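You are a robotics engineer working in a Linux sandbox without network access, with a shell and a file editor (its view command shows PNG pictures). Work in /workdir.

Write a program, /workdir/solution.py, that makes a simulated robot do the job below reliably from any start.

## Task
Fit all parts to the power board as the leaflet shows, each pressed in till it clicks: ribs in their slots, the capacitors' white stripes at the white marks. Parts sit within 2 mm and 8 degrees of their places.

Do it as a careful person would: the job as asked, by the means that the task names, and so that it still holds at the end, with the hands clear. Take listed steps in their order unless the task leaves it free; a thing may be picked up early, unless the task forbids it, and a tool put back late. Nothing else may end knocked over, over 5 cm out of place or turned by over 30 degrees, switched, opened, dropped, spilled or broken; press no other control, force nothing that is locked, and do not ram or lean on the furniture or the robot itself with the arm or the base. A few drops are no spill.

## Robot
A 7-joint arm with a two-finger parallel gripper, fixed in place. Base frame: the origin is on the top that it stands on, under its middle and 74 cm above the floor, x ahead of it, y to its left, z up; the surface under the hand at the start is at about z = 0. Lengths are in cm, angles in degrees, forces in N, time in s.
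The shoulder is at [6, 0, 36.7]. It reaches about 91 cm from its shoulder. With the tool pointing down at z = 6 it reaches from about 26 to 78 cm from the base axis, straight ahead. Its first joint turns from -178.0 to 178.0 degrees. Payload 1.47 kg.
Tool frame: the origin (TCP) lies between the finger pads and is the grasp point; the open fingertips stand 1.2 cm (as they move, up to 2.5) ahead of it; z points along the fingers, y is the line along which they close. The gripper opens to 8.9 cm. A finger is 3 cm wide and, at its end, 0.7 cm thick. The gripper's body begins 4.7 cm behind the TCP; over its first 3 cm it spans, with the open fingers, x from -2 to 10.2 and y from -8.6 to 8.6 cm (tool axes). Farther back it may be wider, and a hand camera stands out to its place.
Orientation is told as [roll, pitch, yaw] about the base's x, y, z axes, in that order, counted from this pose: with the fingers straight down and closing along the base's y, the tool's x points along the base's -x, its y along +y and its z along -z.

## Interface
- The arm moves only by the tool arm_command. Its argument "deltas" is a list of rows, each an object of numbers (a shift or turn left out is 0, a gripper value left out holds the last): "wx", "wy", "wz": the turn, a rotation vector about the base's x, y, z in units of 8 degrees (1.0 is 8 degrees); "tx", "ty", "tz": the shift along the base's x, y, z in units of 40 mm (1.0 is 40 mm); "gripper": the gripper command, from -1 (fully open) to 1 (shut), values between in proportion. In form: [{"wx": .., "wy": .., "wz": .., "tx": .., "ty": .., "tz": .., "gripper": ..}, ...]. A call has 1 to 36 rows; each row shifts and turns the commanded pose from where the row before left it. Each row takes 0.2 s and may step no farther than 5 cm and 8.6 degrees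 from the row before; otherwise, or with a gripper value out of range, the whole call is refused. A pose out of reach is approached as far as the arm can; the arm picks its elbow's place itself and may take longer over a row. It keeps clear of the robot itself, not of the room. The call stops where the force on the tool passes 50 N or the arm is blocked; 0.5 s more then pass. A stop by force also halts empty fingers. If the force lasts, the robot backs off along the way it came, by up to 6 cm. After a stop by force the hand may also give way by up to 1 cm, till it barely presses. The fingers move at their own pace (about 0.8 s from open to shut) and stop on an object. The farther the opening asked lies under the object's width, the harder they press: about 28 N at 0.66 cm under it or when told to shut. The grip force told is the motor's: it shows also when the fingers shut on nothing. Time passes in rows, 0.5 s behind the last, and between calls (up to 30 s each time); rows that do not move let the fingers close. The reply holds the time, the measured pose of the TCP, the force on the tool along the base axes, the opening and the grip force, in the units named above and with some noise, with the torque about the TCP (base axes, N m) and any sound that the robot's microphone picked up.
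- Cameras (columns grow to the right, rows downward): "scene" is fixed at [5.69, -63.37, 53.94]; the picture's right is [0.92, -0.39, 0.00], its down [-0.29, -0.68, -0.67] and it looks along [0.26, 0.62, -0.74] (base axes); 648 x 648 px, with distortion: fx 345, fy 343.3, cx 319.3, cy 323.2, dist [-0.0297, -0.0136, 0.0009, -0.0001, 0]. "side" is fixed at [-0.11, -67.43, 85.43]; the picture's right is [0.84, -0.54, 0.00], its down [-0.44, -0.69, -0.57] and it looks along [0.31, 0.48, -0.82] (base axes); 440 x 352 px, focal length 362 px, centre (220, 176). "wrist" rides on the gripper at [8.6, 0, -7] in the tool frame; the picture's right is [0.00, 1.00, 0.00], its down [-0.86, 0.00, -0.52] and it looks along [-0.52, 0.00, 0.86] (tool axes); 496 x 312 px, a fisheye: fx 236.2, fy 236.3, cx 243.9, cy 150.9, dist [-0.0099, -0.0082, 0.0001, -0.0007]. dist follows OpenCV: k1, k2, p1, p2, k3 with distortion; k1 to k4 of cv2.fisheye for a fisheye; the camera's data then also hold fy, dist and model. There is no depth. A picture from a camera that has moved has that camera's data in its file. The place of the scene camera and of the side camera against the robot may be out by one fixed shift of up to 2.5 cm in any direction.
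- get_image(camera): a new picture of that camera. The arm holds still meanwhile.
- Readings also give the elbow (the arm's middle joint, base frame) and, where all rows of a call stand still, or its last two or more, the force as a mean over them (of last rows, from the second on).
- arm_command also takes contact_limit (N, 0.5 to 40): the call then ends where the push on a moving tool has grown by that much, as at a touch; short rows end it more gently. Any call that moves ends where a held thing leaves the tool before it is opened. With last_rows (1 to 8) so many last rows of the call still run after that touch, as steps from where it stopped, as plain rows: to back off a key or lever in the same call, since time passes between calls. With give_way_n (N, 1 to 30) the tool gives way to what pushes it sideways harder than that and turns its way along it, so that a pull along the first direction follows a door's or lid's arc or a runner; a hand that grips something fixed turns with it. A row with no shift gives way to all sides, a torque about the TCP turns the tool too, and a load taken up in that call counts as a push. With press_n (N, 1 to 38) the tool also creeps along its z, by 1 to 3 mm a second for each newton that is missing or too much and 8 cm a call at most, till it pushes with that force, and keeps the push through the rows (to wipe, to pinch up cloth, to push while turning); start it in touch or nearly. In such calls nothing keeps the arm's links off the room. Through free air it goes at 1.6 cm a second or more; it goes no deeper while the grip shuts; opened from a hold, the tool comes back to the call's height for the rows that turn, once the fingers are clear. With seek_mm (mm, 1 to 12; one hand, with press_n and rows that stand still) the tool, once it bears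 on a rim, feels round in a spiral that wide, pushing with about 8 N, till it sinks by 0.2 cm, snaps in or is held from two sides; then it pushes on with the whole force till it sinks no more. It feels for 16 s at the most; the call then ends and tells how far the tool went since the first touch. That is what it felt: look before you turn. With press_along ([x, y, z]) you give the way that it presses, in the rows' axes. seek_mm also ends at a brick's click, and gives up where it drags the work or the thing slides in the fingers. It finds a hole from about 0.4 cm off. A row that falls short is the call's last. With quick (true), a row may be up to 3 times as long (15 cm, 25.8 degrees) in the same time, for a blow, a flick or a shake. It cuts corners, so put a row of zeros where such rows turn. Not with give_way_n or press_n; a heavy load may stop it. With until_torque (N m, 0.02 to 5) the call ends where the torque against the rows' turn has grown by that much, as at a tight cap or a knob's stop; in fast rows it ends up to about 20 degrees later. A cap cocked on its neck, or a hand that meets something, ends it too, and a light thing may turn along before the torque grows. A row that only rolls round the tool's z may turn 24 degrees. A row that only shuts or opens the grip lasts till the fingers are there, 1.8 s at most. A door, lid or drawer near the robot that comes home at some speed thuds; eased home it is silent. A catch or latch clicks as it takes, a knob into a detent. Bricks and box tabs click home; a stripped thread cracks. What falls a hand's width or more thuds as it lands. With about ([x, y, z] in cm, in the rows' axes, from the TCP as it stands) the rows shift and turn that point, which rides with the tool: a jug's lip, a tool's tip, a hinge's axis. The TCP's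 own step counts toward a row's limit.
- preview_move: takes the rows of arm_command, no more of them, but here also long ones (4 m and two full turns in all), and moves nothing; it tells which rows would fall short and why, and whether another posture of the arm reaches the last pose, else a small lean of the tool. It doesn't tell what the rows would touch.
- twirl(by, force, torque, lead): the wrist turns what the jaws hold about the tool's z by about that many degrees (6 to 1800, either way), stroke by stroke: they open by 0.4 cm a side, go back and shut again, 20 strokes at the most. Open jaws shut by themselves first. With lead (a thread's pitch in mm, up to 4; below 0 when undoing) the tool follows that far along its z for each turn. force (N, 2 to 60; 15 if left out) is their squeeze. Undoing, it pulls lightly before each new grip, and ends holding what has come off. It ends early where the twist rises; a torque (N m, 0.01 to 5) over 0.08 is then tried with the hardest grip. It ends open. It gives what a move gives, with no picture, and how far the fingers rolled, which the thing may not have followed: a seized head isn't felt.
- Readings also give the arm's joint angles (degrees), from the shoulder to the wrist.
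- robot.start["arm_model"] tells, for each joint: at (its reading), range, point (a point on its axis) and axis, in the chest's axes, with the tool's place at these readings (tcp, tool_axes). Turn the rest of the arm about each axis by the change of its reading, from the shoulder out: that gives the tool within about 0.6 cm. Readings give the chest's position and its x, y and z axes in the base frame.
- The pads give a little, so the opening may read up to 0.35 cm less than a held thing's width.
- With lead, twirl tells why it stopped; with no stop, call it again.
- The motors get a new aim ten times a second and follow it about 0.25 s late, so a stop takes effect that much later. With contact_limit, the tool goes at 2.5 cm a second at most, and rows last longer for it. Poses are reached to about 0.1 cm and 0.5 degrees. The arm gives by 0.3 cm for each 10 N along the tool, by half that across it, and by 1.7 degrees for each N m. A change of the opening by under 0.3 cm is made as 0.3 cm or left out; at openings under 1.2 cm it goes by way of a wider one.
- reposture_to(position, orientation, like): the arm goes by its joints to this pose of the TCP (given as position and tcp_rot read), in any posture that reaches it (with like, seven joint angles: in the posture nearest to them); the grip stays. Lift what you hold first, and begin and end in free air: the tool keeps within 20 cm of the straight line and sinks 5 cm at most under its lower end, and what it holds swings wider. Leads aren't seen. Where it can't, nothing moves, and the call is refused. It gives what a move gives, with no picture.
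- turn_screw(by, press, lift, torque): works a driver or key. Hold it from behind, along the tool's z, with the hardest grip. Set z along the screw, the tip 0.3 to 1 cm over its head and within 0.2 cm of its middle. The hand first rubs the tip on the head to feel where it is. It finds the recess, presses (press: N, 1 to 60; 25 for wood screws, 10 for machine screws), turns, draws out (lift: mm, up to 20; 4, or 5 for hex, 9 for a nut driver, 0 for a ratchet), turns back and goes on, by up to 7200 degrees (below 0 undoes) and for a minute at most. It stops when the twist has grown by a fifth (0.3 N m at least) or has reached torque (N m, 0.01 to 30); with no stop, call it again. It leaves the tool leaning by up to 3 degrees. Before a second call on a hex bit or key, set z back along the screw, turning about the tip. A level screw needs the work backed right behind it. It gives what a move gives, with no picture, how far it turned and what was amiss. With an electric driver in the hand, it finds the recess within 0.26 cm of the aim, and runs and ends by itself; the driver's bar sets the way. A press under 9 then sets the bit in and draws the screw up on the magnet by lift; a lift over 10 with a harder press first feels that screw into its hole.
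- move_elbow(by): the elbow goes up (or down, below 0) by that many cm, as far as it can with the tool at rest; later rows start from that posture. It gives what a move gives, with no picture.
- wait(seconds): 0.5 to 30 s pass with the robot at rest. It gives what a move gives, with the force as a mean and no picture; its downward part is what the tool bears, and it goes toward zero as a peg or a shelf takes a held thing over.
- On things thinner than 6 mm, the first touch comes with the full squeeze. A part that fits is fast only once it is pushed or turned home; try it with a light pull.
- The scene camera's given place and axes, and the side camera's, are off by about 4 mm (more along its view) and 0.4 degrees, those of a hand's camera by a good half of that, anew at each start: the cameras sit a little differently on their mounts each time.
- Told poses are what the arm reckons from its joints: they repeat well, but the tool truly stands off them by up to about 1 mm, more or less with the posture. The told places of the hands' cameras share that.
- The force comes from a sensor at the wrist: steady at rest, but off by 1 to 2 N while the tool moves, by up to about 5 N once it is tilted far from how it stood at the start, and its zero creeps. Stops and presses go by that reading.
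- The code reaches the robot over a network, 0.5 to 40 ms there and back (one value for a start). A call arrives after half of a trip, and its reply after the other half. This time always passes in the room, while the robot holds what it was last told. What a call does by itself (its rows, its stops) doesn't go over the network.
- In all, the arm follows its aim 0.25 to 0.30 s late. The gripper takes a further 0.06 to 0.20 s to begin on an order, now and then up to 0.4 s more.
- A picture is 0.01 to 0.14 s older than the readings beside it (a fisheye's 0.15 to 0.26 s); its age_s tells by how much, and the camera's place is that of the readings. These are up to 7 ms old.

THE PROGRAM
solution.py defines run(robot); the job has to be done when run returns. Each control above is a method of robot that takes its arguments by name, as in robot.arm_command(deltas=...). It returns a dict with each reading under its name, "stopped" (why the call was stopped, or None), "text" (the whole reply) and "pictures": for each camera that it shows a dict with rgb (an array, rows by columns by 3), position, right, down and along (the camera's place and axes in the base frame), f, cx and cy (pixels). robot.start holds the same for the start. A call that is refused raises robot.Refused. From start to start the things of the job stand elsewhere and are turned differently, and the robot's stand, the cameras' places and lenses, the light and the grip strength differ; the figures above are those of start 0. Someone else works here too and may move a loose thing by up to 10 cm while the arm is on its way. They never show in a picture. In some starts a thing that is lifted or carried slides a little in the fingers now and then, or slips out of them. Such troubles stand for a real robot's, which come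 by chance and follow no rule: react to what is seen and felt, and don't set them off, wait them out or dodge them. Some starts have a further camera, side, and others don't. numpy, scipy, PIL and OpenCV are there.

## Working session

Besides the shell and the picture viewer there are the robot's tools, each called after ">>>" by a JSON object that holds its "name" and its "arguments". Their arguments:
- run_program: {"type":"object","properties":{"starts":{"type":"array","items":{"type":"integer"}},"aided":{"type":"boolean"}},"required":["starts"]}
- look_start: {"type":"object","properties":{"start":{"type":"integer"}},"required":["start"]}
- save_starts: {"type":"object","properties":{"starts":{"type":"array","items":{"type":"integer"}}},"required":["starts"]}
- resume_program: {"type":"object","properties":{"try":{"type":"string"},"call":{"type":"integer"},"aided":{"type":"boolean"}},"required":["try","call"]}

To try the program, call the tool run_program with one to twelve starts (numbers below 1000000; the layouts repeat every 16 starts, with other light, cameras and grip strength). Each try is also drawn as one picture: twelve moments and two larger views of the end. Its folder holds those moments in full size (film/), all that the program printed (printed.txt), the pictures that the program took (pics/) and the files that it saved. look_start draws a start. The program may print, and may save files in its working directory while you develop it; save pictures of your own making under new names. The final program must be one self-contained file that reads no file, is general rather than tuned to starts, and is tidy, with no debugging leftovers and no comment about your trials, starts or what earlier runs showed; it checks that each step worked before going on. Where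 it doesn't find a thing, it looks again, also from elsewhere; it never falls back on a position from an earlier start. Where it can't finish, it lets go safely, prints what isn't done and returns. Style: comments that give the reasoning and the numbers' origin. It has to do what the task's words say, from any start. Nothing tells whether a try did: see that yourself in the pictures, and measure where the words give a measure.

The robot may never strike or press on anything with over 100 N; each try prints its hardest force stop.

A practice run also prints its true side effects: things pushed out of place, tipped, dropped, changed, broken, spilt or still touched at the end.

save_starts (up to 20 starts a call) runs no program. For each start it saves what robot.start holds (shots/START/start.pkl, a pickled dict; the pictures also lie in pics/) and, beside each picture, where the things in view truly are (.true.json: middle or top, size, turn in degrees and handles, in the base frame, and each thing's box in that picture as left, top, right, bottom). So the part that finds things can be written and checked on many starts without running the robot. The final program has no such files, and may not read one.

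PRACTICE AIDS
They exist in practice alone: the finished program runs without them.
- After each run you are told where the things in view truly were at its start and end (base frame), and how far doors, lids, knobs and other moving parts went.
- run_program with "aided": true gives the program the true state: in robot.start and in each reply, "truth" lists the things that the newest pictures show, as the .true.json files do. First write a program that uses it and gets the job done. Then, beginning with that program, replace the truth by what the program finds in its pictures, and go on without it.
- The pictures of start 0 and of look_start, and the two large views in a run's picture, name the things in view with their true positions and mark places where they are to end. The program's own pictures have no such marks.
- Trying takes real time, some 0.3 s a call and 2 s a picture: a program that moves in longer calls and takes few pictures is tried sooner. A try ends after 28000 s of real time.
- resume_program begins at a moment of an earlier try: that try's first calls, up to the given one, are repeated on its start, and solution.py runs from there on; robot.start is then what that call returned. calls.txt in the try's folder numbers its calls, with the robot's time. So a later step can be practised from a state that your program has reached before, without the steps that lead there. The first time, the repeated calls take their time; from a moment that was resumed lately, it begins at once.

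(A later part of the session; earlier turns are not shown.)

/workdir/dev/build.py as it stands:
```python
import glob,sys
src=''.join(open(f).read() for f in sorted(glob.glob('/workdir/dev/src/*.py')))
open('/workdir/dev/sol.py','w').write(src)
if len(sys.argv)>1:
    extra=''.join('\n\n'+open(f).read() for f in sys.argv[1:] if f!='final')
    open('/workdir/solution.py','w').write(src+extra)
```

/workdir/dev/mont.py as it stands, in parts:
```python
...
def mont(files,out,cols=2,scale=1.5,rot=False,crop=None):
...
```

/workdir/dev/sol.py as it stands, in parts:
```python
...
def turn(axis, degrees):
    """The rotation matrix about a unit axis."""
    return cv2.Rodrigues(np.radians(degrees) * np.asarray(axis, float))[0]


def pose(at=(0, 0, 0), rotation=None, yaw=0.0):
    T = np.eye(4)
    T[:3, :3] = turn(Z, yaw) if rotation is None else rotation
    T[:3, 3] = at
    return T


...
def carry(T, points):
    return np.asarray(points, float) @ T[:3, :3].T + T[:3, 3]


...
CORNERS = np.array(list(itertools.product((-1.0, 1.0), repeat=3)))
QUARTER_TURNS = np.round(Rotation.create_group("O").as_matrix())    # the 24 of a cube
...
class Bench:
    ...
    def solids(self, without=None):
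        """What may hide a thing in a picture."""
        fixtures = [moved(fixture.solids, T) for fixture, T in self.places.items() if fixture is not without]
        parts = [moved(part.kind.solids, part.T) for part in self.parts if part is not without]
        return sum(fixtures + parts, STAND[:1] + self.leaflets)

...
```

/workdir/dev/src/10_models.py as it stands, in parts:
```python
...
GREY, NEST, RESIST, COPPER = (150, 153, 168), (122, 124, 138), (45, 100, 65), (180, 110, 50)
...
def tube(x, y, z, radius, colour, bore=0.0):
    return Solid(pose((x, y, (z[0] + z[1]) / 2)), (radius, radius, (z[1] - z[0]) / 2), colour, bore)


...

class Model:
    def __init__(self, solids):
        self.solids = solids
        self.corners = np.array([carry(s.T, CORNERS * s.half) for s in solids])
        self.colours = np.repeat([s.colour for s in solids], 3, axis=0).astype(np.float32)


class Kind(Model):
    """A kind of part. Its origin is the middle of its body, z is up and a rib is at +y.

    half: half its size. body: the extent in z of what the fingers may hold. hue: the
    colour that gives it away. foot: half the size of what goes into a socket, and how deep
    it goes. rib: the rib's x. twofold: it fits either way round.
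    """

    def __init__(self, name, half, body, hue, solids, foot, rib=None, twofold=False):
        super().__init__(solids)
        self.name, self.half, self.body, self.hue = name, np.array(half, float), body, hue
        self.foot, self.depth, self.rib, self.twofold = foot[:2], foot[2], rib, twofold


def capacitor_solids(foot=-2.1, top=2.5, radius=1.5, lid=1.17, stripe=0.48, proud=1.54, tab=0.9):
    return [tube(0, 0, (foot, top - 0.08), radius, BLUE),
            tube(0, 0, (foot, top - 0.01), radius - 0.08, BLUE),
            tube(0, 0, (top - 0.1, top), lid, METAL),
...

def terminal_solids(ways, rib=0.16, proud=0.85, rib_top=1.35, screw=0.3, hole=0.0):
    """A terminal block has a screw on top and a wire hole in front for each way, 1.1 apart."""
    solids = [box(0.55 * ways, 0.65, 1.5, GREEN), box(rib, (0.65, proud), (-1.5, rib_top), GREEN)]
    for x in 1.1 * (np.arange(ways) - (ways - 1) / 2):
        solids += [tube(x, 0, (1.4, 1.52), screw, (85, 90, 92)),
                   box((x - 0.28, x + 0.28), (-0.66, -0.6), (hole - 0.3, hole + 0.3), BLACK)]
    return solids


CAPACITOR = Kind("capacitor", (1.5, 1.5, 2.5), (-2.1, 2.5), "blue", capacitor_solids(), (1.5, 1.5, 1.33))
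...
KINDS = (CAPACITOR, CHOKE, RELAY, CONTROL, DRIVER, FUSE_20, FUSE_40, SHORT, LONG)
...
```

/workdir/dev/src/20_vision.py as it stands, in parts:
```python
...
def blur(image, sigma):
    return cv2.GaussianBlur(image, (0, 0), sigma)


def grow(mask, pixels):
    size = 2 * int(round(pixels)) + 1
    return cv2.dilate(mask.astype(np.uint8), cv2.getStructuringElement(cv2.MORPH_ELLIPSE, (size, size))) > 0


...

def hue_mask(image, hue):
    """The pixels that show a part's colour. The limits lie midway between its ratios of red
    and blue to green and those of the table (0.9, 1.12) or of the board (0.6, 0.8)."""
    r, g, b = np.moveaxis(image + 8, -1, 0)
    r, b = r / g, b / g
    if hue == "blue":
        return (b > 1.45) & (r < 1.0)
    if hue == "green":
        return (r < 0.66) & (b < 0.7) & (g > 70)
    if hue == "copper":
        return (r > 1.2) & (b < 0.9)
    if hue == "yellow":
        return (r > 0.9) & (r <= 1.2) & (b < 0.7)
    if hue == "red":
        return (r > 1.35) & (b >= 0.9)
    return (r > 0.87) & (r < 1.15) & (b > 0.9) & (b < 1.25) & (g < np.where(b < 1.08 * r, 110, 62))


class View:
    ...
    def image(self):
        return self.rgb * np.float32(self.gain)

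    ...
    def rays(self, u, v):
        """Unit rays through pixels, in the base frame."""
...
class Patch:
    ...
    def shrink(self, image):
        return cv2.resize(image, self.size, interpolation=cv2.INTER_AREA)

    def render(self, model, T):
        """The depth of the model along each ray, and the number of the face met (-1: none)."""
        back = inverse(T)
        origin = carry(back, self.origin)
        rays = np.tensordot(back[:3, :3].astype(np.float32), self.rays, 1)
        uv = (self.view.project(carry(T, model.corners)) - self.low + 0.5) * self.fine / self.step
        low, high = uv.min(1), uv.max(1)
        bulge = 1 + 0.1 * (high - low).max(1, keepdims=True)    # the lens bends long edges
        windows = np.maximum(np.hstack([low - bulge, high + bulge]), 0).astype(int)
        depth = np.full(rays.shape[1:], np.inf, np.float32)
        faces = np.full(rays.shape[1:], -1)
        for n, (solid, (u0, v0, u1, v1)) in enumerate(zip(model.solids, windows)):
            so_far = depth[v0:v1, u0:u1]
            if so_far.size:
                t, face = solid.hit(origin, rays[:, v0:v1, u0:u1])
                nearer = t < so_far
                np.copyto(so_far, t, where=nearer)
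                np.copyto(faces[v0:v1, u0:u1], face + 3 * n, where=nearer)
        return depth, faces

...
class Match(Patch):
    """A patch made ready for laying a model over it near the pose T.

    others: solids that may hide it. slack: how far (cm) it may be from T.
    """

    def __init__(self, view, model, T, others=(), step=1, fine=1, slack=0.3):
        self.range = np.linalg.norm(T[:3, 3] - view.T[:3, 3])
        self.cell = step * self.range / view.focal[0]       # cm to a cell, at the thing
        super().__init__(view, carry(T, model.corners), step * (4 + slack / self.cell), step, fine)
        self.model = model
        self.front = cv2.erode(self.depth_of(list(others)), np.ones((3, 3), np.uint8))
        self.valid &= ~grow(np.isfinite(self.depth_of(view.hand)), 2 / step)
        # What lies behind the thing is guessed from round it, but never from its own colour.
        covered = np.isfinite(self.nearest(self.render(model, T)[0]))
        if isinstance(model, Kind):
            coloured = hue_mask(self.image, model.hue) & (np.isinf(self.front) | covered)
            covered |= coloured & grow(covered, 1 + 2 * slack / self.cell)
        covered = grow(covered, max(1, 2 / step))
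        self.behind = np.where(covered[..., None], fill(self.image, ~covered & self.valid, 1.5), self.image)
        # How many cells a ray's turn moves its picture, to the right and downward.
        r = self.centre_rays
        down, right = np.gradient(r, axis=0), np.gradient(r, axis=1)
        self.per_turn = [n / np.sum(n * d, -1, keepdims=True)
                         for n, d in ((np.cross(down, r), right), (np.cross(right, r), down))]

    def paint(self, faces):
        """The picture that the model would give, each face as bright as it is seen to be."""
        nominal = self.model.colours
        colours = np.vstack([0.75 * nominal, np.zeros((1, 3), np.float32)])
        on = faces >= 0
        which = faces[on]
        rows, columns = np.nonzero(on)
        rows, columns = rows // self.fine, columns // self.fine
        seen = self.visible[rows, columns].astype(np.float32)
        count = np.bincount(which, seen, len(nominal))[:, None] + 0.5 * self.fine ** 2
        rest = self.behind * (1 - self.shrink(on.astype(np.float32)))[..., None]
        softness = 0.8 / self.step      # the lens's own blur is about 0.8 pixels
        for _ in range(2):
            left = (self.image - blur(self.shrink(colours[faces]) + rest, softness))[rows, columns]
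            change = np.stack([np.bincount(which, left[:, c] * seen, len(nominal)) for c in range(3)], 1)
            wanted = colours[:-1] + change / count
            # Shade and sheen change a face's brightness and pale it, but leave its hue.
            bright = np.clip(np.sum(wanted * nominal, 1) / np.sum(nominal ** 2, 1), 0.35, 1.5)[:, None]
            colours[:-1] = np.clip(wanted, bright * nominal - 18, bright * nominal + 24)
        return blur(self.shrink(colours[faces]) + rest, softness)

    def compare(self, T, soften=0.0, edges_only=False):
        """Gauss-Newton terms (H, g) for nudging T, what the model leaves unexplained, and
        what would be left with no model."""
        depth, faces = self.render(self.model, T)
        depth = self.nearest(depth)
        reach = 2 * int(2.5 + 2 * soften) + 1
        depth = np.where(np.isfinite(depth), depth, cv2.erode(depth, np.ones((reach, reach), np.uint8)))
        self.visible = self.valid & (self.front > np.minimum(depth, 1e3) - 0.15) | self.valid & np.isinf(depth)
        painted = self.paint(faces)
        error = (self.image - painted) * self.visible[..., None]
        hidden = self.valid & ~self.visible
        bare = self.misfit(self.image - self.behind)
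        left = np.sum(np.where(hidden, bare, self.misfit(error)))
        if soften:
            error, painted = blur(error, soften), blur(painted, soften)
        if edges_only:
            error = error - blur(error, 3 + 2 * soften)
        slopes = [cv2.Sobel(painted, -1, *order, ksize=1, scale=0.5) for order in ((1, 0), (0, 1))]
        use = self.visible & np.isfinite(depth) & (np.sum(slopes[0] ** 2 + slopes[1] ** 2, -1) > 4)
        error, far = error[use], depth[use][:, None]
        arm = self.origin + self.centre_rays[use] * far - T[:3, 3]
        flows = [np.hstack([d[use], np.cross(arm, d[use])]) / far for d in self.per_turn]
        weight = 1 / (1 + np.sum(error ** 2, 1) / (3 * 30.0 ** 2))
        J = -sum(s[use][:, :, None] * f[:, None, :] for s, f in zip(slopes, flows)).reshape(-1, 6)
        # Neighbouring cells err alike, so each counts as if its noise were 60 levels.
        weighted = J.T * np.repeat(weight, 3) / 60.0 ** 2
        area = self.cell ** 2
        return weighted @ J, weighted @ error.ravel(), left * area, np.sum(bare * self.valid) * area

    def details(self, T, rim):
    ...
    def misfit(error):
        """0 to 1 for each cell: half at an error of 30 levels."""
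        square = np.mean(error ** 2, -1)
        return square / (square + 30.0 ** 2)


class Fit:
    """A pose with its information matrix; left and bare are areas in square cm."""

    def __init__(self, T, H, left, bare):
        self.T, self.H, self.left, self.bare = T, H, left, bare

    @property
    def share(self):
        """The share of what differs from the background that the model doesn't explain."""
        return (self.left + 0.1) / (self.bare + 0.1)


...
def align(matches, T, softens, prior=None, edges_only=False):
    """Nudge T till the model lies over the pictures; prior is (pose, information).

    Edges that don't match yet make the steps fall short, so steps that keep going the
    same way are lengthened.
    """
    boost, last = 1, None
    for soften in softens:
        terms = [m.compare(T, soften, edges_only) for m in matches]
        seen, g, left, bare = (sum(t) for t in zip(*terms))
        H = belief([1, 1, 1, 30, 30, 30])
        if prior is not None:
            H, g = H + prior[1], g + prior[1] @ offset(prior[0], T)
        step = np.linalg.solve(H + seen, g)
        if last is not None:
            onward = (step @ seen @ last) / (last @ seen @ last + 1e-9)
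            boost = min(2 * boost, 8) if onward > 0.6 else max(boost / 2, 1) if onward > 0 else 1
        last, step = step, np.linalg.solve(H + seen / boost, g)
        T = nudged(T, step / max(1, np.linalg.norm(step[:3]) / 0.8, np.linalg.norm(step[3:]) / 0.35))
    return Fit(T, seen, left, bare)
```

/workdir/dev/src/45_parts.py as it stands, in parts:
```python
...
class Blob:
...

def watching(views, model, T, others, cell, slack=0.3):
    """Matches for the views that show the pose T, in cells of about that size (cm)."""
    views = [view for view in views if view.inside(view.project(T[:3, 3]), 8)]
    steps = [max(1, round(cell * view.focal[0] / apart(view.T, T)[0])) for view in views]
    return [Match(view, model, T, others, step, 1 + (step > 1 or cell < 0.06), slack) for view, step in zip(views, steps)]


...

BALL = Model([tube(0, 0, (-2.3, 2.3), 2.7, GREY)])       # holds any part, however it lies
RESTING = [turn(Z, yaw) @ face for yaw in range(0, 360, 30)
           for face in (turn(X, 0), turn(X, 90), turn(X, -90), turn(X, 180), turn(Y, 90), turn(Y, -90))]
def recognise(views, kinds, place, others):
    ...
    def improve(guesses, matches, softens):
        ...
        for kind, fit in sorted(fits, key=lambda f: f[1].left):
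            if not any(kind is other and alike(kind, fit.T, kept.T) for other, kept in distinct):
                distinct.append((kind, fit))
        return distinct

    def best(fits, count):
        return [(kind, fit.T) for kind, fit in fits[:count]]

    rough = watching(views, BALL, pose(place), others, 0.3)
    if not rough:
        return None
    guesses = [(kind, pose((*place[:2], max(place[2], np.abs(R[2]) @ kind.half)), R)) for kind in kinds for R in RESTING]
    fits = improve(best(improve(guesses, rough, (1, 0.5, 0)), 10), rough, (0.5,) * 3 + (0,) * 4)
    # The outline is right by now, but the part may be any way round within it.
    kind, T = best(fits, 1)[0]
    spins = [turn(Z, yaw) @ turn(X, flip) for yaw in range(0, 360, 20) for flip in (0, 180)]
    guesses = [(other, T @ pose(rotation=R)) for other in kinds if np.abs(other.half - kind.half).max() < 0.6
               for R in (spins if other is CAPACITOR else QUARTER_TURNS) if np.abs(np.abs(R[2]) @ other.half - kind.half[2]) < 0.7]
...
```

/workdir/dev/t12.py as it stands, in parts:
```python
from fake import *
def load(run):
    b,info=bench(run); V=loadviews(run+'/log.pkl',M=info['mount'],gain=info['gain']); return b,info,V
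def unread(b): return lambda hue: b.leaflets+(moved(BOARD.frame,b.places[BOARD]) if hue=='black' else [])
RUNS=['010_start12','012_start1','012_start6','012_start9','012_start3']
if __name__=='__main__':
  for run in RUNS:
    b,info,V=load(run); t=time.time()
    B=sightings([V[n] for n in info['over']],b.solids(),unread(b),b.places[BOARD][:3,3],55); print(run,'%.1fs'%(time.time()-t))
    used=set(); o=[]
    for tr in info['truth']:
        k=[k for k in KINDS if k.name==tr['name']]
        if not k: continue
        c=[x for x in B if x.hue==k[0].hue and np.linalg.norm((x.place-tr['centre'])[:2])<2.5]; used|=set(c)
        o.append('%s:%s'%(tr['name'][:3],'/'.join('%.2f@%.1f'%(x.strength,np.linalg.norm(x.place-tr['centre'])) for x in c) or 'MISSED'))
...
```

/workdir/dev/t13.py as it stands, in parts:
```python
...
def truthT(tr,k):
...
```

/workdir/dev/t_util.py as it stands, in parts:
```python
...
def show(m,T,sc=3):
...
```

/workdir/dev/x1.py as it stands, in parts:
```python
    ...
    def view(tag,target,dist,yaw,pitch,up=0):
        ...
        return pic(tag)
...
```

View /workdir/v/m.png

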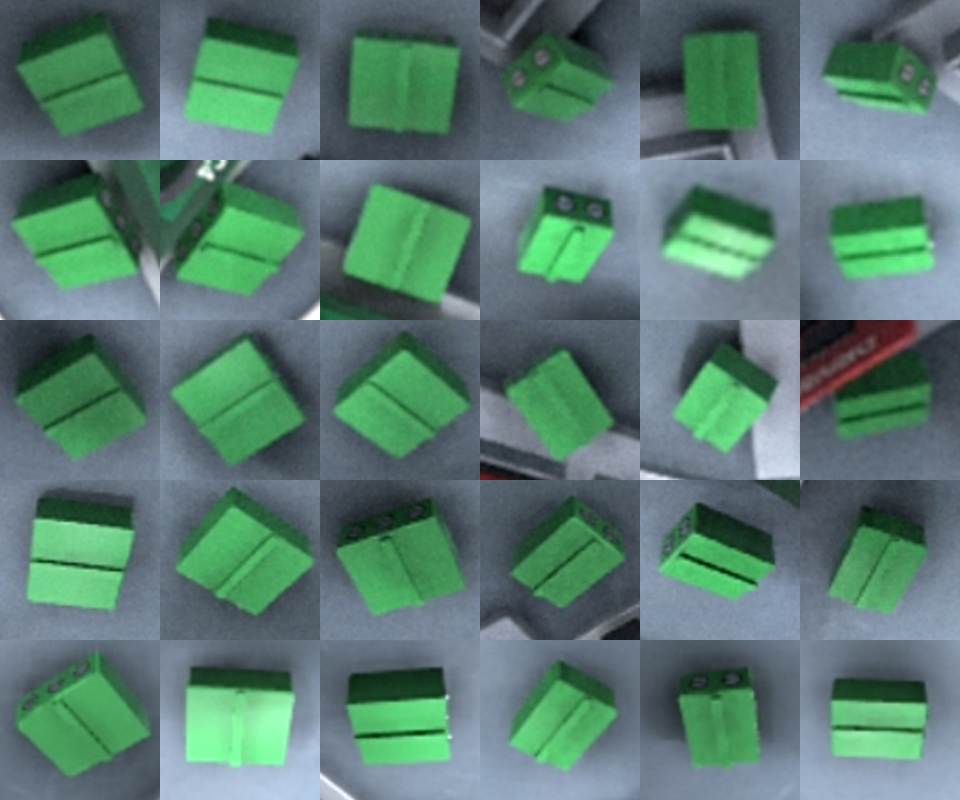

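```bash
cd /workdir/dev; cp -r src src_bak4; python3 - <<'E'
import re
def sub(f,a,b,n=1):
    s=open('src/'+f).read(); assert s.count(a)>=1,(f,a); open('src/'+f,'w').write(s.replace(a,b))
sub('10_models.py','''class Model:
    def __init__(self, solids):
        self.solids = solids
        self.corners = np.array([carry(s.T, CORNERS * s.half) for s in solids])
        self.colours = np.repeat([s.colour for s in solids], 3, axis=0).astype(np.float32)
''','''class Model:
    """Solids, with a number and a colour for each one's three faces."""

    def __init__(self, solids):
        self.solids = solids
        self.corners = np.array([carry(s.T, CORNERS * s.half) for s in solids])
        self.faces = np.arange(3 * len(solids)).reshape(-1, 3)
        self.colours = np.repeat([s.colour for s in solids], 3, axis=0).astype(np.float32)
''')
sub('10_models.py','''        self.foot, self.depth, self.rib, self.twofold = foot[:2], foot[2], rib, twofold
''','''        self.foot, self.depth, self.rib, self.twofold = foot[:2], foot[2], rib, twofold
        # On so small a thing, faces of one colour that look the same way are equally bright.
        sorts = [(solid.colour, solid.bore is None) for solid in solids]
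        self.faces = self.faces[[sorts.index(sort) for sort in sorts]]
        self.colours = np.vstack([self.colours, [self.colours[0]] * BANDS])
''')
sub('10_models.py','''class Kind(Model):''','''BANDS = 4       # a lying capacitor's side has so many shades, from its flank to its crest


class Kind(Model):''')
sub('20_vision.py','''                np.copyto(faces[v0:v1, u0:u1], face + 3 * n, where=nearer)
        return depth, faces''','''                np.copyto(faces[v0:v1, u0:u1], model.faces[n][face], where=nearer)
        if model is CAPACITOR:
            side = faces == 0
            upward = T[2, :2] @ (origin[:2, None] + rays[:2, side] * depth[side]) / model.half[0]
            faces[side] = len(model.colours) - 1 - np.clip(upward * BANDS, 0, BANDS - 1).astype(int)
        return depth, faces''')
sub('20_vision.py','''            bright = np.clip(np.sum(wanted * nominal, 1) / np.sum(nominal ** 2, 1), 0.35, 1.5)[:, None]
            colours[:-1] = np.clip(wanted, bright * nominal - 18, bright * nominal + 24)
''','''            lit = nominal * np.clip(np.sum(wanted * nominal, 1) / np.sum(nominal ** 2, 1), 0.25, 1.5)[:, None]
            play = 3 + 0.16 * lit.mean(1, keepdims=True)
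            colours[:-1] = np.clip(wanted, lit - play, lit + 1.3 * play)
''')
sub('20_vision.py','''    others: solids that may hide it. slack: how far (cm) it may be from T.
    """

    def __init__(self, view, model, T, others=(), step=1, fine=1, slack=0.3):''','''    others: solids that may hide it. slack: how far (cm) it may be from T.
    """

    def __init__(self, view, model, T, others=(), step=1, fine=1, slack=0.3):''')
sub('20_vision.py','''        if isinstance(model, Kind):
            coloured = hue_mask(self.image, model.hue) & (np.isinf(self.front) | covered)
            covered |= coloured & grow(covered, 1 + 2 * slack / self.cell)
''','''        if isinstance(model, Kind):
            covered |= hue_mask(self.image, model.hue) & np.isinf(self.front)
''')
sub('20_vision.py','''        left = np.sum(np.where(hidden, bare, self.misfit(error)))
''','''        left = np.where(hidden, bare, self.misfit(error))
        own = self.visible & np.isfinite(depth)         # the model's cells and a rim round them
        areas = np.array([left.sum(), left[own].sum(), bare[own].sum()]) * self.cell ** 2
''')
sub('20_vision.py','''        use = self.visible & np.isfinite(depth) & (np.sum''','''        use = own & (np.sum''')
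sub('20_vision.py','''        area = self.cell ** 2
        return weighted @ J, weighted @ error.ravel(), left * area, np.sum(bare * self.valid) * area
''','''        return weighted @ J, weighted @ error.ravel(), areas
''')
sub('20_vision.py','''        """Gauss-Newton terms (H, g) for nudging T, what the model leaves unexplained, and
        what would be left with no model."""''','''        """Gauss-Newton terms (H, g) for nudging T, and the areas of misfit that Fit tells of."""''')
sub('20_vision.py','''    """A pose with its information matrix; left and bare are areas in square cm."""

    def __init__(self, T, H, left, bare):
        self.T, self.H, self.left, self.bare = T, H, left, bare

    @property
    def share(self):
        """The share of what differs from the background that the model doesn't explain."""
        return (self.left + 0.1) / (self.bare + 0.1)
''','''    """A pose with its information matrix. left: the area (square cm) that stays unexplained.
    share: the misfit where the model lies, against that of the bare background there."""

    def __init__(self, T, H, areas):
        self.T, self.H, self.left, self.shown = T, H, areas[0], areas[2]
        self.share = (areas[1] + 0.1) / (areas[2] + 0.1)
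''')
sub('20_vision.py','seen, g, left, bare = (sum','seen, g, areas = (sum')
sub('20_vision.py','return Fit(T, seen, left, bare)','return Fit(T, seen, areas)')
sub('45_parts.py','''BALL = Model([tube(0, 0, (-2.3, 2.3), 2.7, GREY)])       # holds any part, however it lies
''','')
sub('45_parts.py','''    rough = watching(views, BALL, pose(place), others, 0.3)
''','''    anything = Kind("part", (2.7, 2.7, 2.3), None, kinds[0].hue, [tube(0, 0, (-2.3, 2.3), 2.7, GREY)], (0, 0, 0))
    rough = watching(views, anything, pose(place), others, 0.3)
''')
sub('10_models.py','rib_top=1.35','rib_top=1.25')
E
python3 build.py; cat > t17.py <<'E'
from t13 import *
L=pickle.load(open('/workdir/runs/004_start15/log.pkl','rb')); print([l[0] for l in L])
L=pickle.load(open('/workdir/runs/005_start15/log.pkl','rb')); print([l[0] for l in L])
E
python3 t17.py; (python3 t13.py 010_start12 012_start1 > a.txt &  python3 t13.py 012_start6 012_start9 > b.txt; wait; cat a.txt b.txt)
```

```text
['ring choke lying', 'ring choke lying', 'ring choke lying', 'ring choke lying', 'capacitor pre', 'capacitor held', 'capacitor held2', 'capacitor up', 'capacitor up', 'capacitor up', 'capacitor up', 'driver card pre', 'driver card held', 'yellow fuse pre', 'yellow fuse held', 'yellow fuse held2', 'yellow fuse up', 'yellow fuse up', 'yellow fuse up', 'yellow fuse up']
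['cap hover', 'cap pre', 'cap shut', 'cap over', 'cap home', 'cap left', 'ring choke lying', 'ring choke lying', 'ring choke lying', 'relay lying', 'relay lying', 'relay lying', 'relay L hover', 'relay L pre', 'relay L shut', 'card hover', 'card pre', 'card shut', 'card over', 'card home', 'card left', 'fuse hover', 'fuse pre', 'fuse shut', 'fuse over', 'fuse home', 'fuse left']
010_start12
  capaci ok  seed 0.35@0.9 err [-0.06  0.04 -0.01] tilt   2/  0 yaw    1 share 0.28 lead 2.9 4.4s
  capaci ok  seed 0.57@0.6 err [-0.14 -0.15 -0.1 ] tilt  87/ 90 yaw   53 share 0.20 lead 1.2 4.3s
  capaci ok  seed 0.61@0.4 err [ 0.69 -0.02  0.25] tilt  91/105 yaw   99 share 0.49 lead 0.4 4.7s
  capaci ok  seed 0.54@0.8 err [ 0.02  0.03 -0.11] tilt  92/ 90 yaw   -3 share 0.30 lead 1.4 4.7s
  relay  ok  seed 0.60@0.6 err [0.02 0.01 0.01] tilt  94/ 94 yaw   -0 share 0.25 lead 3.6 3.1s
  relay  ok  seed 0.62@0.7 err [-0.04  0.04 -0.03] tilt  89/ 90 yaw   -0 share 0.18 lead 2.5 2.3s
  short  ok  seed 0.44@0.3 err [-0.27 -0.27  0.29] tilt  97/ 62 yaw -123 share 0.62 lead 0.0 5.6s
  contro ok  seed 0.55@0.5 err [-0.07  0.   -0.05] tilt   1/  0 yaw    0 share 0.14 lead 2.2 4.4s
  driver ok  seed 0.55@0.8 err [-0.06 -0.06 -0.02] tilt   0/  0 yaw    0 share 0.16 lead 2.1 1.9s
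  orange RIN seed 0.33@1.4 err [0.73 0.38 2.23] tilt 175/  2 yaw   83 share 0.82 lead 2.9 2.9s
  orange ok  seed 0.28@0.6 err [-0.06 -0.17 -0.05] tilt   7/  2 yaw -179 share 0.32 lead 1.6 2.8s
  yellow ok  seed 0.30@1.0 err [-0.06 -0.08 -0.07] tilt   3/  2 yaw    0 share 0.29 lead 0.2 2.5s
  long t SHO seed 0.54@0.5 err [ 0.03 -0.07  0.69] tilt  91/ 90 yaw  -83 share 0.30 lead 0.0 4.5s
012_start1
  capaci ok  seed 0.30@1.5 err [-0.03 -0.05 -0.11] tilt  92/ 90 yaw    0 share 0.45 lead 4.7 5.1s
  capaci ok  seed 0.46@1.1 err [ 0.56 -1.4   0.93] tilt  88/ 90 yaw  175 share 0.58 lead 0.7 4.0s
  relay  ok  seed 0.59@0.4 err [-0.1  -0.11  0.  ] tilt  90/ 90 yaw   -1 share 0.22 lead 2.3 2.4s
  capaci ok  seed 0.62@0.6 err [-0.44  0.23 -0.05] tilt  90/ 90 yaw   97 share 0.39 lead 0.1 5.4s
  ring c ok  seed 0.53@0.7 err [-0.06 -0.06 -0.06] tilt 104/104 yaw   -1 share 0.27 lead 10.5 3.2s
  capaci ok  seed 0.60@0.6 err [ 0.   -0.14  0.23] tilt  88/ 90 yaw  -31 share 0.43 lead 0.7 4.3s
  relay  ok  seed 0.54@0.7 err [ 0.01 -0.09  0.06] tilt  91/ 90 yaw   -0 share 0.22 lead 0.6 3.9s
  short  ok  seed 0.35@0.6 err [-0.08 -0.09 -0.08] tilt  90/ 90 yaw -179 share 0.15 lead 0.0 5.6s
  long t SHO seed 0.57@0.6 err [ 0.16 -0.56  0.83] tilt  93/ 77 yaw    4 share 0.51 lead 0.1 4.7s
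  contro ok  seed 0.30@0.7 err [-0.03 -0.1   0.02] tilt   2/  0 yaw   -0 share 0.20 lead 1.7 3.6s
  driver ok  seed 0.36@1.4 err [-0.12 -0.04  0.04] tilt   1/  0 yaw   -1 share 0.19 lead 1.9 2.4s
  orange ok  seed 0.28@1.0 err [0.09 0.15 0.2 ] tilt  89/  2 yaw -110 share 0.51 lead 0.0 4.0s
  orange ok  seed 0.32@1.0 err [-0.07 -0.04 -0.05] tilt   2/  2 yaw   -1 share 0.38 lead 1.5 3.0s
  yellow ok  seed 0.28@1.0 err [-0.03 -0.08  1.18] tilt 177/  2 yaw   -1 share 0.47 lead 3.2 1.7s
012_start6
  capaci ok  seed 0.57@0.3 err [-0.09  0.39  1.18] tilt  90/ 90 yaw   80 share 0.65 lead 0.7 6.9s
  capaci ok  seed 0.61@0.6 err [-0.16  0.09 -0.14] tilt  87/ 90 yaw   80 share 0.25 lead 0.8 7.9s
  capaci ok  seed 0.61@0.3 err [-0.12  0.26 -0.08] tilt  86/ 90 yaw  -22 share 0.20 lead 0.9 3.4s
  relay  ok  seed 0.63@0.6 err [-0.13  0.11 -0.17] tilt  88/ 65 yaw   -1 share 0.38 lead 0.5 2.2s
  ring c ok  seed 0.56@0.9 err [-0.01  0.11 -0.  ] tilt 108/109 yaw    0 share 0.27 lead 6.9 4.6s
  capaci ok  seed 0.56@0.9 err [-0.06  0.02 -0.09] tilt  87/ 90 yaw  174 share 0.30 lead 1.1 4.5s
  relay  ok  seed 0.62@0.7 err [-0.03  0.03 -0.01] tilt  89/ 90 yaw   -0 share 0.15 lead 2.3 3.1s
  driver ok  seed 0.35@1.1 err [-0.07  0.06  0.02] tilt   1/  0 yaw    0 share 0.14 lead 1.7 1.7s
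  short  ok  seed 0.39@0.3 err [0.02 0.08 0.21] tilt  95/103 yaw    3 share 0.37 lead 0.1 3.4s
  contro ok  seed 0.28@0.7 err [-0.11 -0.06  0.01] tilt   1/  0 yaw   -0 share 0.15 lead 1.6 3.1s
  driver ok  seed 0.31@1.1 err [-0.13  0.02  0.  ] tilt   1/  0 yaw   -0 share 0.19 lead 1.5 1.8s
  orange ok  seed 0.26@1.1 err [-0.02 -0.07 -0.06] tilt   1/  2 yaw   -0 share 0.34 lead 0.7 2.8s
  orange ok  seed 0.26@1.0 err [-0.87 -0.47  0.22] tilt  90/  2 yaw  -95 share 0.52 lead 0.1 3.1s
  yellow ok  seed 0.28@1.0 err [-0.12  0.01  0.01] tilt   3/  2 yaw   -0 share 0.31 lead 1.2 1.8s
  short  ok  seed 0.13@0.3 err [0.28 1.33 2.05] tilt  86/103 yaw   70 share 0.77 lead 0.1 3.1s
  long t ok  seed 0.55@0.5 err [ 0.05  0.05 -0.05] tilt  90/ 90 yaw    0 share 0.13 lead 0.0 6.7s
012_start9
  capaci ok  seed 0.60@0.3 err [ 0.03  0.11 -0.01] tilt  91/ 90 yaw -102 share 0.28 lead 0.5 5.9s
  capaci ok  seed 0.61@0.3 err [-0.11  0.03 -0.16] tilt  88/ 90 yaw   52 share 0.24 lead 0.3 6.2s
  relay  ok  seed 0.57@0.3 err [-0.04  0.09 -0.04] tilt  90/ 90 yaw   -1 share 0.20 lead 2.6 2.2s
  capaci ok  seed 0.45@0.9 err [-0.04  0.04 -0.02] tilt   1/  0 yaw   -3 share 0.25 lead 4.6 4.4s
  capaci ok  seed 0.39@1.0 err [ 0.35 -0.89  0.42] tilt  88/ 90 yaw  179 share 0.55 lead 0.7 6.4s
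  relay  ok  seed 0.61@0.4 err [-0.01  0.08 -0.04] tilt  90/ 90 yaw   -1 share 0.18 lead 2.6 2.0s
  ring c ok  seed 0.55@0.7 err [-0.01  0.11 -0.09] tilt  94/ 93 yaw  179 share 0.31 lead 9.6 3.8s
  short  ok  seed 0.40@0.5 err [ 0.04  0.21 -0.11] tilt  91/ 90 yaw   -0 share 0.15 lead 0.2 3.7s
  contro ok  seed 0.48@1.0 err [ 0.07  0.08 -0.05] tilt   1/  0 yaw   -0 share 0.20 lead 2.3 3.1s
  driver ok  seed 0.45@1.1 err [ 0.06  0.23 -0.05] tilt   0/  0 yaw   -0 share 0.22 lead 2.1 2.4s
  orange RIN seed 0.40@1.0 err [-0.78 -0.01  1.42] tilt  85/  2 yaw    4 share 0.85 lead 1.3 3.5s
  orange ok  seed 0.30@0.6 err [ 0.03  0.19 -0.1 ] tilt   1/  2 yaw   -0 share 0.36 lead 1.1 2.9s
  yellow ok  seed 0.32@0.6 err [0.09 0.19 1.09] tilt 179/  2 yaw    1 share 0.48 lead 3.3 1.6s
  long t ok  seed 0.53@0.5 err [ 0.07  0.1  -0.19] tilt  90/ 90 yaw  179 share 0.13 lead 0.1 4.0s
```

```bash
cd /workdir/dev; cat > t18.py <<'E'
from t13 import *
o=[]
for a in sys.argv[1:]:
    run,i=a.split(':'); run=[r for r in RUNS if r.endswith('t'+run)][0]
    b,info,V=load(run); tag,name,T,tr=pickle.load(open('rec_%s.pkl'%run,'rb'))[int(i)]; k=[k for k in KINDS if k.name==name][0]
    vs=[v for v in V if v.tag==tag]; row=[]
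    for m in watching(vs,k,T,b.solids(),.07,1.):
        im=show(m,T,2); w=im.shape[1]//3; row.append(cv2.resize(im[:,:2*w],(320,160)))
    o+=row+[row[0]*0]*(3-len(row))
mont(o,'../v/m.png',3,1)
E
python3 t18.py 12:2 1:1 6:0 12:12 1:8 12:6
```

```text
(no output)
```

View /workdir/v/m.png

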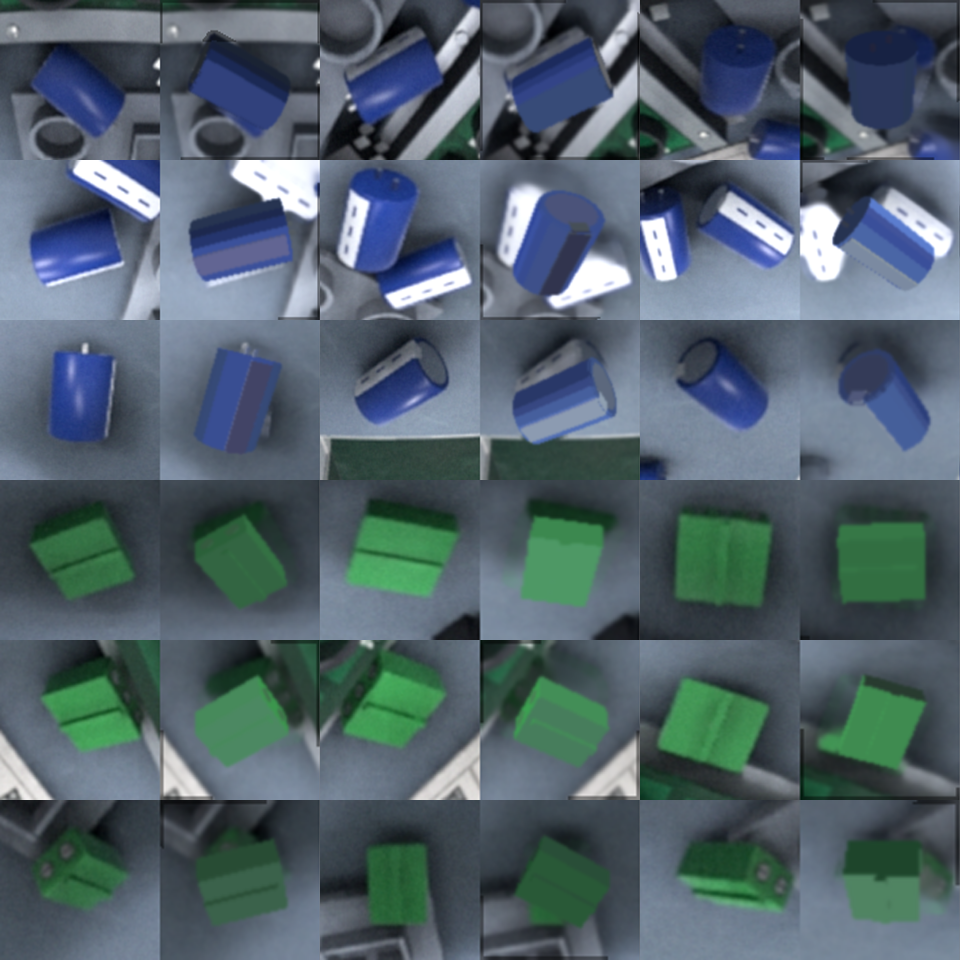

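```bash
cd /workdir/dev; python3 - <<'E'
def sub(f,a,b,n=1):
    s=open('src/'+f).read(); assert s.count(a)>=1,(f,a); open('src/'+f,'w').write(s.replace(a,b))
sub('20_vision.py','''def hue_mask(image, hue):
    """The pixels that show a part's colour. The limits lie midway between its ratios of red
    and blue to green and those of the table (0.9, 1.12) or of the board (0.6, 0.8)."""''','''def hue_mask(image, hue):
    """The pixels that show a part's colour. The limits lie midway between its ratios of red
    and blue to green and those of the table (0.9, 1.12)."""''')
sub('20_vision.py','''        return (r < 0.66) & (b < 0.7) & (g > 70)''','''        return (r < 0.7) & (b < 0.8)''')
sub('20_vision.py','''        weight = 1 / (1 + np.sum(error ** 2, 1) / (3 * 30.0 ** 2))
''','''        weight = 1 - self.misfit(error)
''')
sub('20_vision.py','''np.repeat(weight, 3) / 60''','''np.repeat(weight, error.shape[1]) / 60''')
sub('20_vision.py','''class Fit:
''','''class Outline(Match):
    """A match by the part's colour and by black alone. Shade and sheen can't mislead it,
    so it finds its way from further off."""

    def __init__(self, view, model, T, others, *sizes):
        super().__init__(view, model, T, others, *sizes)
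        self.levels = {"black": 30, model.hue: 60, None: 0}
        (u0, v0), (u1, v1) = self.low, self.low + np.multiply(self.size, self.step)
        self.image = self.shrink(self.marks(blur(view.image[v0:v1, u0:u1], 0.6)))
        known = Model(list(others))
        explained = self.shrink(self.marks(known.colours)[self.render(known, np.eye(4))[1]])
        self.behind = self.image * (cv2.dilate(explained, np.ones((3, 3), np.uint8)) > 0)

    def marks(self, image):
        own, black = hue_mask(image, self.model.hue), hue_mask(image, "black")
        return np.float32(np.stack([70 * own, 30 * black], -1))

    def paint(self, faces):
        on = np.float32(faces >= 0)
        marks = self.shrink(self.marks(self.model.colours)[faces] * on[..., None])
        return blur(marks + self.behind * (1 - self.shrink(on))[..., None], 0.5)


class Fit:
''')
sub('20_vision.py','''        self.levels = {"black": 30, model.hue: 60, None: 0}
''','')
sub('20_vision.py','''        explained = self.shrink(self.marks(known.colours)[self.render(known, np.eye(4))[1]])
''','''        faces = self.render(known, np.eye(4))[1]
        explained = self.shrink(self.marks(known.colours)[faces] * (faces >= 0)[..., None])
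''')
s=open('src/45_parts.py').read()
s=s.replace('def watching(views, model, T, others, cell, slack=0.3):','def watching(views, model, T, others, cell, slack=0.3, way=Match):')
s=s.replace('return [Match(view, model','return [way(view, model')
i=s.index('    rough = watching(')
s=s[:i]+'''    rough = watching(views, anything, pose(place), others, 0.25, 0.5, Outline)
    if not rough:
        return None
    guesses = [(kind, pose((*place[:2], max(place[2], np.abs(R[2]) @ kind.half)), R)) for kind in kinds for R in RESTING]
    fits = improve(best(improve(guesses, rough, (2, 1, 0.5)), 14), rough, (1,) * 3 + (0.5,) * 3 + (0,) * 3)
    if DEBUG: print([(k.name[:4], round(f.left, 1), round(f.share, 2)) for k, f in fits[:4]])
    # The outline is right by now, but the part may be any way round within it.
    kind, T = best(fits, 1)[0]
    spins = [turn(Z, yaw) @ turn(X, flip) for yaw in range(0, 360, 20) for flip in (0, 180)]
    guesses = [(other, T @ pose(rotation=R)) for other in kinds if np.abs(other.half - kind.half).max() < 0.6
               for R in (spins if other is CAPACITOR else QUARTER_TURNS) if np.abs(np.abs(R[2]) @ other.half - kind.half[2]) < 0.7]
    close = watching(views, kind, T, others, 0.14, slack=0.6)
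    fits = improve(best(improve(guesses + best(fits, 3), close, (0.5, 0)), 4), close, (0.5, 0, 0, 0, 0))
    (kind, fit), lead = fits[0], fits[1][1].left - fits[0][1].left if len(fits) > 1 else 9.0
    return kind, align(watching(views, kind, fit.T, others, 0.07), fit.T, (0.5, 0, 0, 0)), lead
DEBUG = 0
'''
open('src/45_parts.py','w').write(s)
E
python3 build.py;  (python3 t13.py 010_start12 012_start1 > a.txt &  python3 t13.py 012_start6 012_start9 > b.txt; wait; cat a.txt b.txt | grep -v "contro ok\|driver ok")
```

```text
010_start12
  capaci ok  seed 0.35@0.9 err [-0.07  0.03 -0.01] tilt   1/  0 yaw    1 share 0.28 lead 2.9 5.1s
  capaci ok  seed 0.57@0.6 err [-0.14 -0.16 -0.13] tilt  87/ 90 yaw   75 share 0.21 lead 1.2 3.6s
  capaci ok  seed 0.61@0.4 err [ 0.07 -0.02 -0.14] tilt 104/105 yaw  -22 share 0.25 lead 0.5 4.5s
  capaci ok  seed 0.54@0.8 err [-0.01  0.   -0.25] tilt  94/ 90 yaw   -5 share 0.30 lead 1.2 4.7s
  relay  ok  seed 0.60@0.6 err [0.03 0.   0.01] tilt  94/ 94 yaw   -0 share 0.26 lead 5.7 2.5s
  relay  ok  seed 0.62@0.7 err [-0.04  0.04 -0.03] tilt  89/ 90 yaw   -0 share 0.18 lead 2.4 2.0s
  short  ok  seed 0.49@0.3 err [-0.06 -0.01 -0.03] tilt  61/ 62 yaw    1 share 0.12 lead 0.2 3.5s
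  orange ok  seed 0.33@1.4 err [-0.05  0.06 -0.05] tilt   0/  2 yaw  180 share 0.29 lead 1.8 3.4s
  orange ok  seed 0.28@0.6 err [-0.09 -0.05 -0.05] tilt   3/  2 yaw  180 share 0.34 lead 1.4 2.5s
  yellow ok  seed 0.30@1.0 err [-0.07  0.03 -0.07] tilt   0/  2 yaw -179 share 0.29 lead 1.2 1.5s
  long t ok  seed 0.56@0.5 err [-0.05 -0.03 -0.11] tilt  90/ 90 yaw  180 share 0.11 lead 0.0 3.5s
012_start1
  capaci ok  seed 0.30@1.5 err [-0.01 -0.08 -0.08] tilt  91/ 90 yaw    1 share 0.45 lead 1.5 3.2s
  capaci ok  seed 0.46@1.1 err [-0.09 -0.18 -0.06] tilt  88/ 90 yaw    1 share 0.40 lead 1.4 3.9s
  relay  ok  seed 0.59@0.4 err [-0.1  -0.11  0.  ] tilt  90/ 90 yaw   -1 share 0.22 lead 2.3 3.3s
  capaci ok  seed 0.62@0.6 err [-0.17 -0.05 -0.03] tilt  87/ 90 yaw   88 share 0.34 lead 0.8 4.7s
  ring c ok  seed 0.53@0.7 err [-0.06 -0.06 -0.06] tilt 104/104 yaw   -1 share 0.27 lead 10.7 3.4s
  capaci ok  seed 0.60@0.6 err [-0.03 -0.17  0.03] tilt  89/ 90 yaw   81 share 0.38 lead 1.1 4.0s
  relay  ok  seed 0.54@0.7 err [-0.09 -0.47  0.47] tilt 159/ 90 yaw  -76 share 0.63 lead 0.2 1.9s
  short  ok  seed 0.44@0.3 err [-0.08 -0.08 -0.08] tilt  90/ 90 yaw    1 share 0.14 lead 0.1 4.2s
  long t ok  seed 0.60@0.6 err [-0.15 -0.12 -0.06] tilt  77/ 77 yaw   -0 share 0.10 lead 0.1 6.4s
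  orange ok  seed 0.28@1.0 err [-0.11 -0.08 -0.06] tilt   2/  2 yaw   -0 share 0.41 lead 0.6 2.4s
  orange ok  seed 0.32@1.0 err [-0.24  0.04 -0.02] tilt   8/  2 yaw   -1 share 0.32 lead 1.9 2.5s
  yellow ok  seed 0.28@1.0 err [-0.14 -0.06 -0.01] tilt   4/  2 yaw   -0 share 0.34 lead 1.5 1.5s
012_start6
  capaci ok  seed 0.57@0.3 err [-0.11  0.21 -0.12] tilt  88/ 90 yaw   78 share 0.28 lead 1.3 4.6s
  capaci ok  seed 0.61@0.6 err [-0.14  0.07 -0.17] tilt  87/ 90 yaw   71 share 0.23 lead 1.4 4.1s
  capaci ok  seed 0.61@0.3 err [-0.12  0.29 -0.06] tilt  86/ 90 yaw   72 share 0.22 lead 0.7 4.1s
  relay  ok  seed 0.63@0.6 err [-0.11  0.13 -0.09] tilt  64/ 65 yaw    0 share 0.21 lead 1.1 2.4s
  ring c ok  seed 0.56@0.9 err [-0.01  0.09  0.01] tilt 110/109 yaw   -0 share 0.26 lead 8.9 4.0s
  capaci ok  seed 0.56@0.9 err [-0.04 -0.01 -0.08] tilt  87/ 90 yaw  175 share 0.30 lead 0.9 5.2s
  relay  ok  seed 0.62@0.7 err [-0.03  0.02 -0.01] tilt  89/ 90 yaw   -0 share 0.15 lead 1.7 2.3s
  short  ok  seed 0.50@0.3 err [-0.04  0.14 -0.  ] tilt  77/103 yaw -179 share 0.18 lead 0.1 3.1s
  orange ok  seed 0.26@1.1 err [0.32 0.1  0.29] tilt  94/  2 yaw  177 share 0.40 lead 0.1 2.5s
  orange ok  seed 0.26@1.0 err [-0.12  0.04  0.01] tilt   6/  2 yaw    0 share 0.35 lead 1.8 4.0s
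  yellow ok  seed 0.28@1.0 err [-0.12  0.01  0.01] tilt   3/  2 yaw   -0 share 0.31 lead 1.2 1.6s
  short  ok  seed 0.16@0.3 err [-0.15  0.13 -0.01] tilt  70/103 yaw  177 share 0.39 lead 0.5 3.4s
  long t ok  seed 0.58@0.5 err [ 0.05  0.05 -0.05] tilt  90/ 90 yaw  180 share 0.13 lead 0.2 3.9s
012_start9
  capaci ok  seed 0.60@0.3 err [ 0.    0.13 -0.06] tilt  91/ 90 yaw   98 share 0.28 lead 0.7 3.8s
  capaci ok  seed 0.61@0.3 err [-0.09  0.04 -0.17] tilt  89/ 90 yaw   78 share 0.25 lead 0.3 3.2s
  relay  ok  seed 0.57@0.3 err [-0.04  0.08 -0.04] tilt  90/ 90 yaw   -1 share 0.20 lead 2.9 1.8s
  capaci ok  seed 0.45@0.9 err [-0.04  0.04 -0.02] tilt   1/  0 yaw   -4 share 0.25 lead 4.4 3.5s
  capaci ok  seed 0.39@1.0 err [ 0.08  0.1  -0.05] tilt  89/ 90 yaw   -1 share 0.33 lead 1.0 3.7s
  relay  ok  seed 0.61@0.4 err [-0.01  0.08 -0.04] tilt  90/ 90 yaw   -1 share 0.18 lead 2.8 2.0s
  ring c ok  seed 0.55@0.7 err [-0.01  0.1  -0.09] tilt  94/ 93 yaw  179 share 0.31 lead 9.6 3.3s
  short  ok  seed 0.48@0.5 err [ 0.05  0.22 -0.11] tilt  91/ 90 yaw   -0 share 0.15 lead 0.1 4.1s
  orange ok  seed 0.40@1.0 err [ 0.13  0.15 -0.13] tilt   2/  2 yaw    0 share 0.34 lead 1.3 5.5s
  orange ok  seed 0.30@0.6 err [-0.11  0.23 -0.09] tilt   6/  2 yaw   -0 share 0.34 lead 1.4 3.5s
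  yellow ok  seed 0.32@0.6 err [ 0.03  0.23 -0.11] tilt   2/  2 yaw    0 share 0.35 lead 1.6 1.5s
  long t ok  seed 0.55@0.5 err [ 0.08  0.1  -0.19] tilt  90/ 90 yaw  179 share 0.13 lead 0.0 2.9s
```

```bash
cd /workdir/dev; cat > t19.py <<'E'
from t13 import *
o=[]
for a in sys.argv[1:]:
    run,i=a.split(':'); run=[r for r in RUNS if r.endswith('t'+run)][0]
    b,info,V=load(run); tag,name,T,tr=pickle.load(open('rec_%s.pkl'%run,'rb'))[int(i)]; k=[k for k in KINDS if k.name==name][0]
    vs=[v for v in V if v.tag==tag]
    for way in (Match,Outline):
      for cell in (.14,.07):
        ms=watching(vs,k,T,b.solids(),cell,.5,way); T0=truthT(tr,k); out=[]
        for R in (np.eye(3),turn(Y,180),turn(Z,180),turn(X,180),turn(Y,90)):
            f=align(ms,pose(T[:3,3],T0[:3,:3]@R),(.5,0,0,0,0)); out.append(f.left)
        print(a,way.__name__,cell,np.round(out[0],2),np.round(np.array(out[1:])-out[0],2))
    ms=watching(vs,k,T,b.solids(),.05,.5); f=align(ms,pose(T[:3,3],T0[:3,:3]),(.5,0,0,0,0))
    for m in ms: o.append(cv2.resize(show(m,f.T,3),(330,110)))
mont(o,'../v/m.png',3,1)
E
python3 t19.py 9:13 9:7 6:15 12:12 1:7 6:8
```

```text
9:13 Match 0.14 2.42 [-0.03  1.18  1.21  3.45]
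9:13 Match 0.07 2.37 [0.01 1.25 1.27 3.35]
9:13 Outline 0.14 1.67 [0.48 2.03 2.51 2.84]
9:13 Outline 0.07 1.92 [0.43 1.99 2.42 2.6 ]
9:7 Match 0.14 1.7 [0.13 0.94 1.01 5.06]
9:7 Match 0.07 1.85 [0.13 0.94 0.97 5.34]
9:7 Outline 0.14 2.45 [0.47 1.25 1.69 3.37]
9:7 Outline 0.07 2.48 [0.36 1.26 1.59 3.38]
6:15 Match 0.14 2.18 [-0.03  0.87  0.87  2.79]
6:15 Match 0.07 2.14 [-0.    0.94  0.93  2.96]
6:15 Outline 0.14 2.38 [0.29 2.02 2.41 1.48]
6:15 Outline 0.07 2.65 [0.35 2.1  2.38 1.66]
12:12 Match 0.14 1.95 [-0.01  0.85  0.84  2.51]
12:12 Match 0.07 1.75 [-0.    0.94  0.94  2.66]
12:12 Outline 0.14 2.28 [0.08 2.11 2.21 2.87]
12:12 Outline 0.07 2.25 [0.19 2.1  2.27 2.78]
1:7 Match 0.14 3.17 [0.12 1.77 1.89 6.06]
1:7 Match 0.07 3.11 [0.19 1.8  1.83 6.05]
1:7 Outline 0.14 2.68 [-0.15  0.92  0.89  3.33]
1:7 Outline 0.07 2.58 [-0.17  1.08  0.97  3.08]
6:8 Match 0.14 3.93 [-0.3   0.11  0.06  3.79]
6:8 Match 0.07 3.38 [-0.01  0.46  0.38  4.43]
6:8 Outline 0.14 3.34 [0.47 1.24 1.69 4.53]
6:8 Outline 0.07 3.45 [0.56 1.34 1.88 4.39]
```

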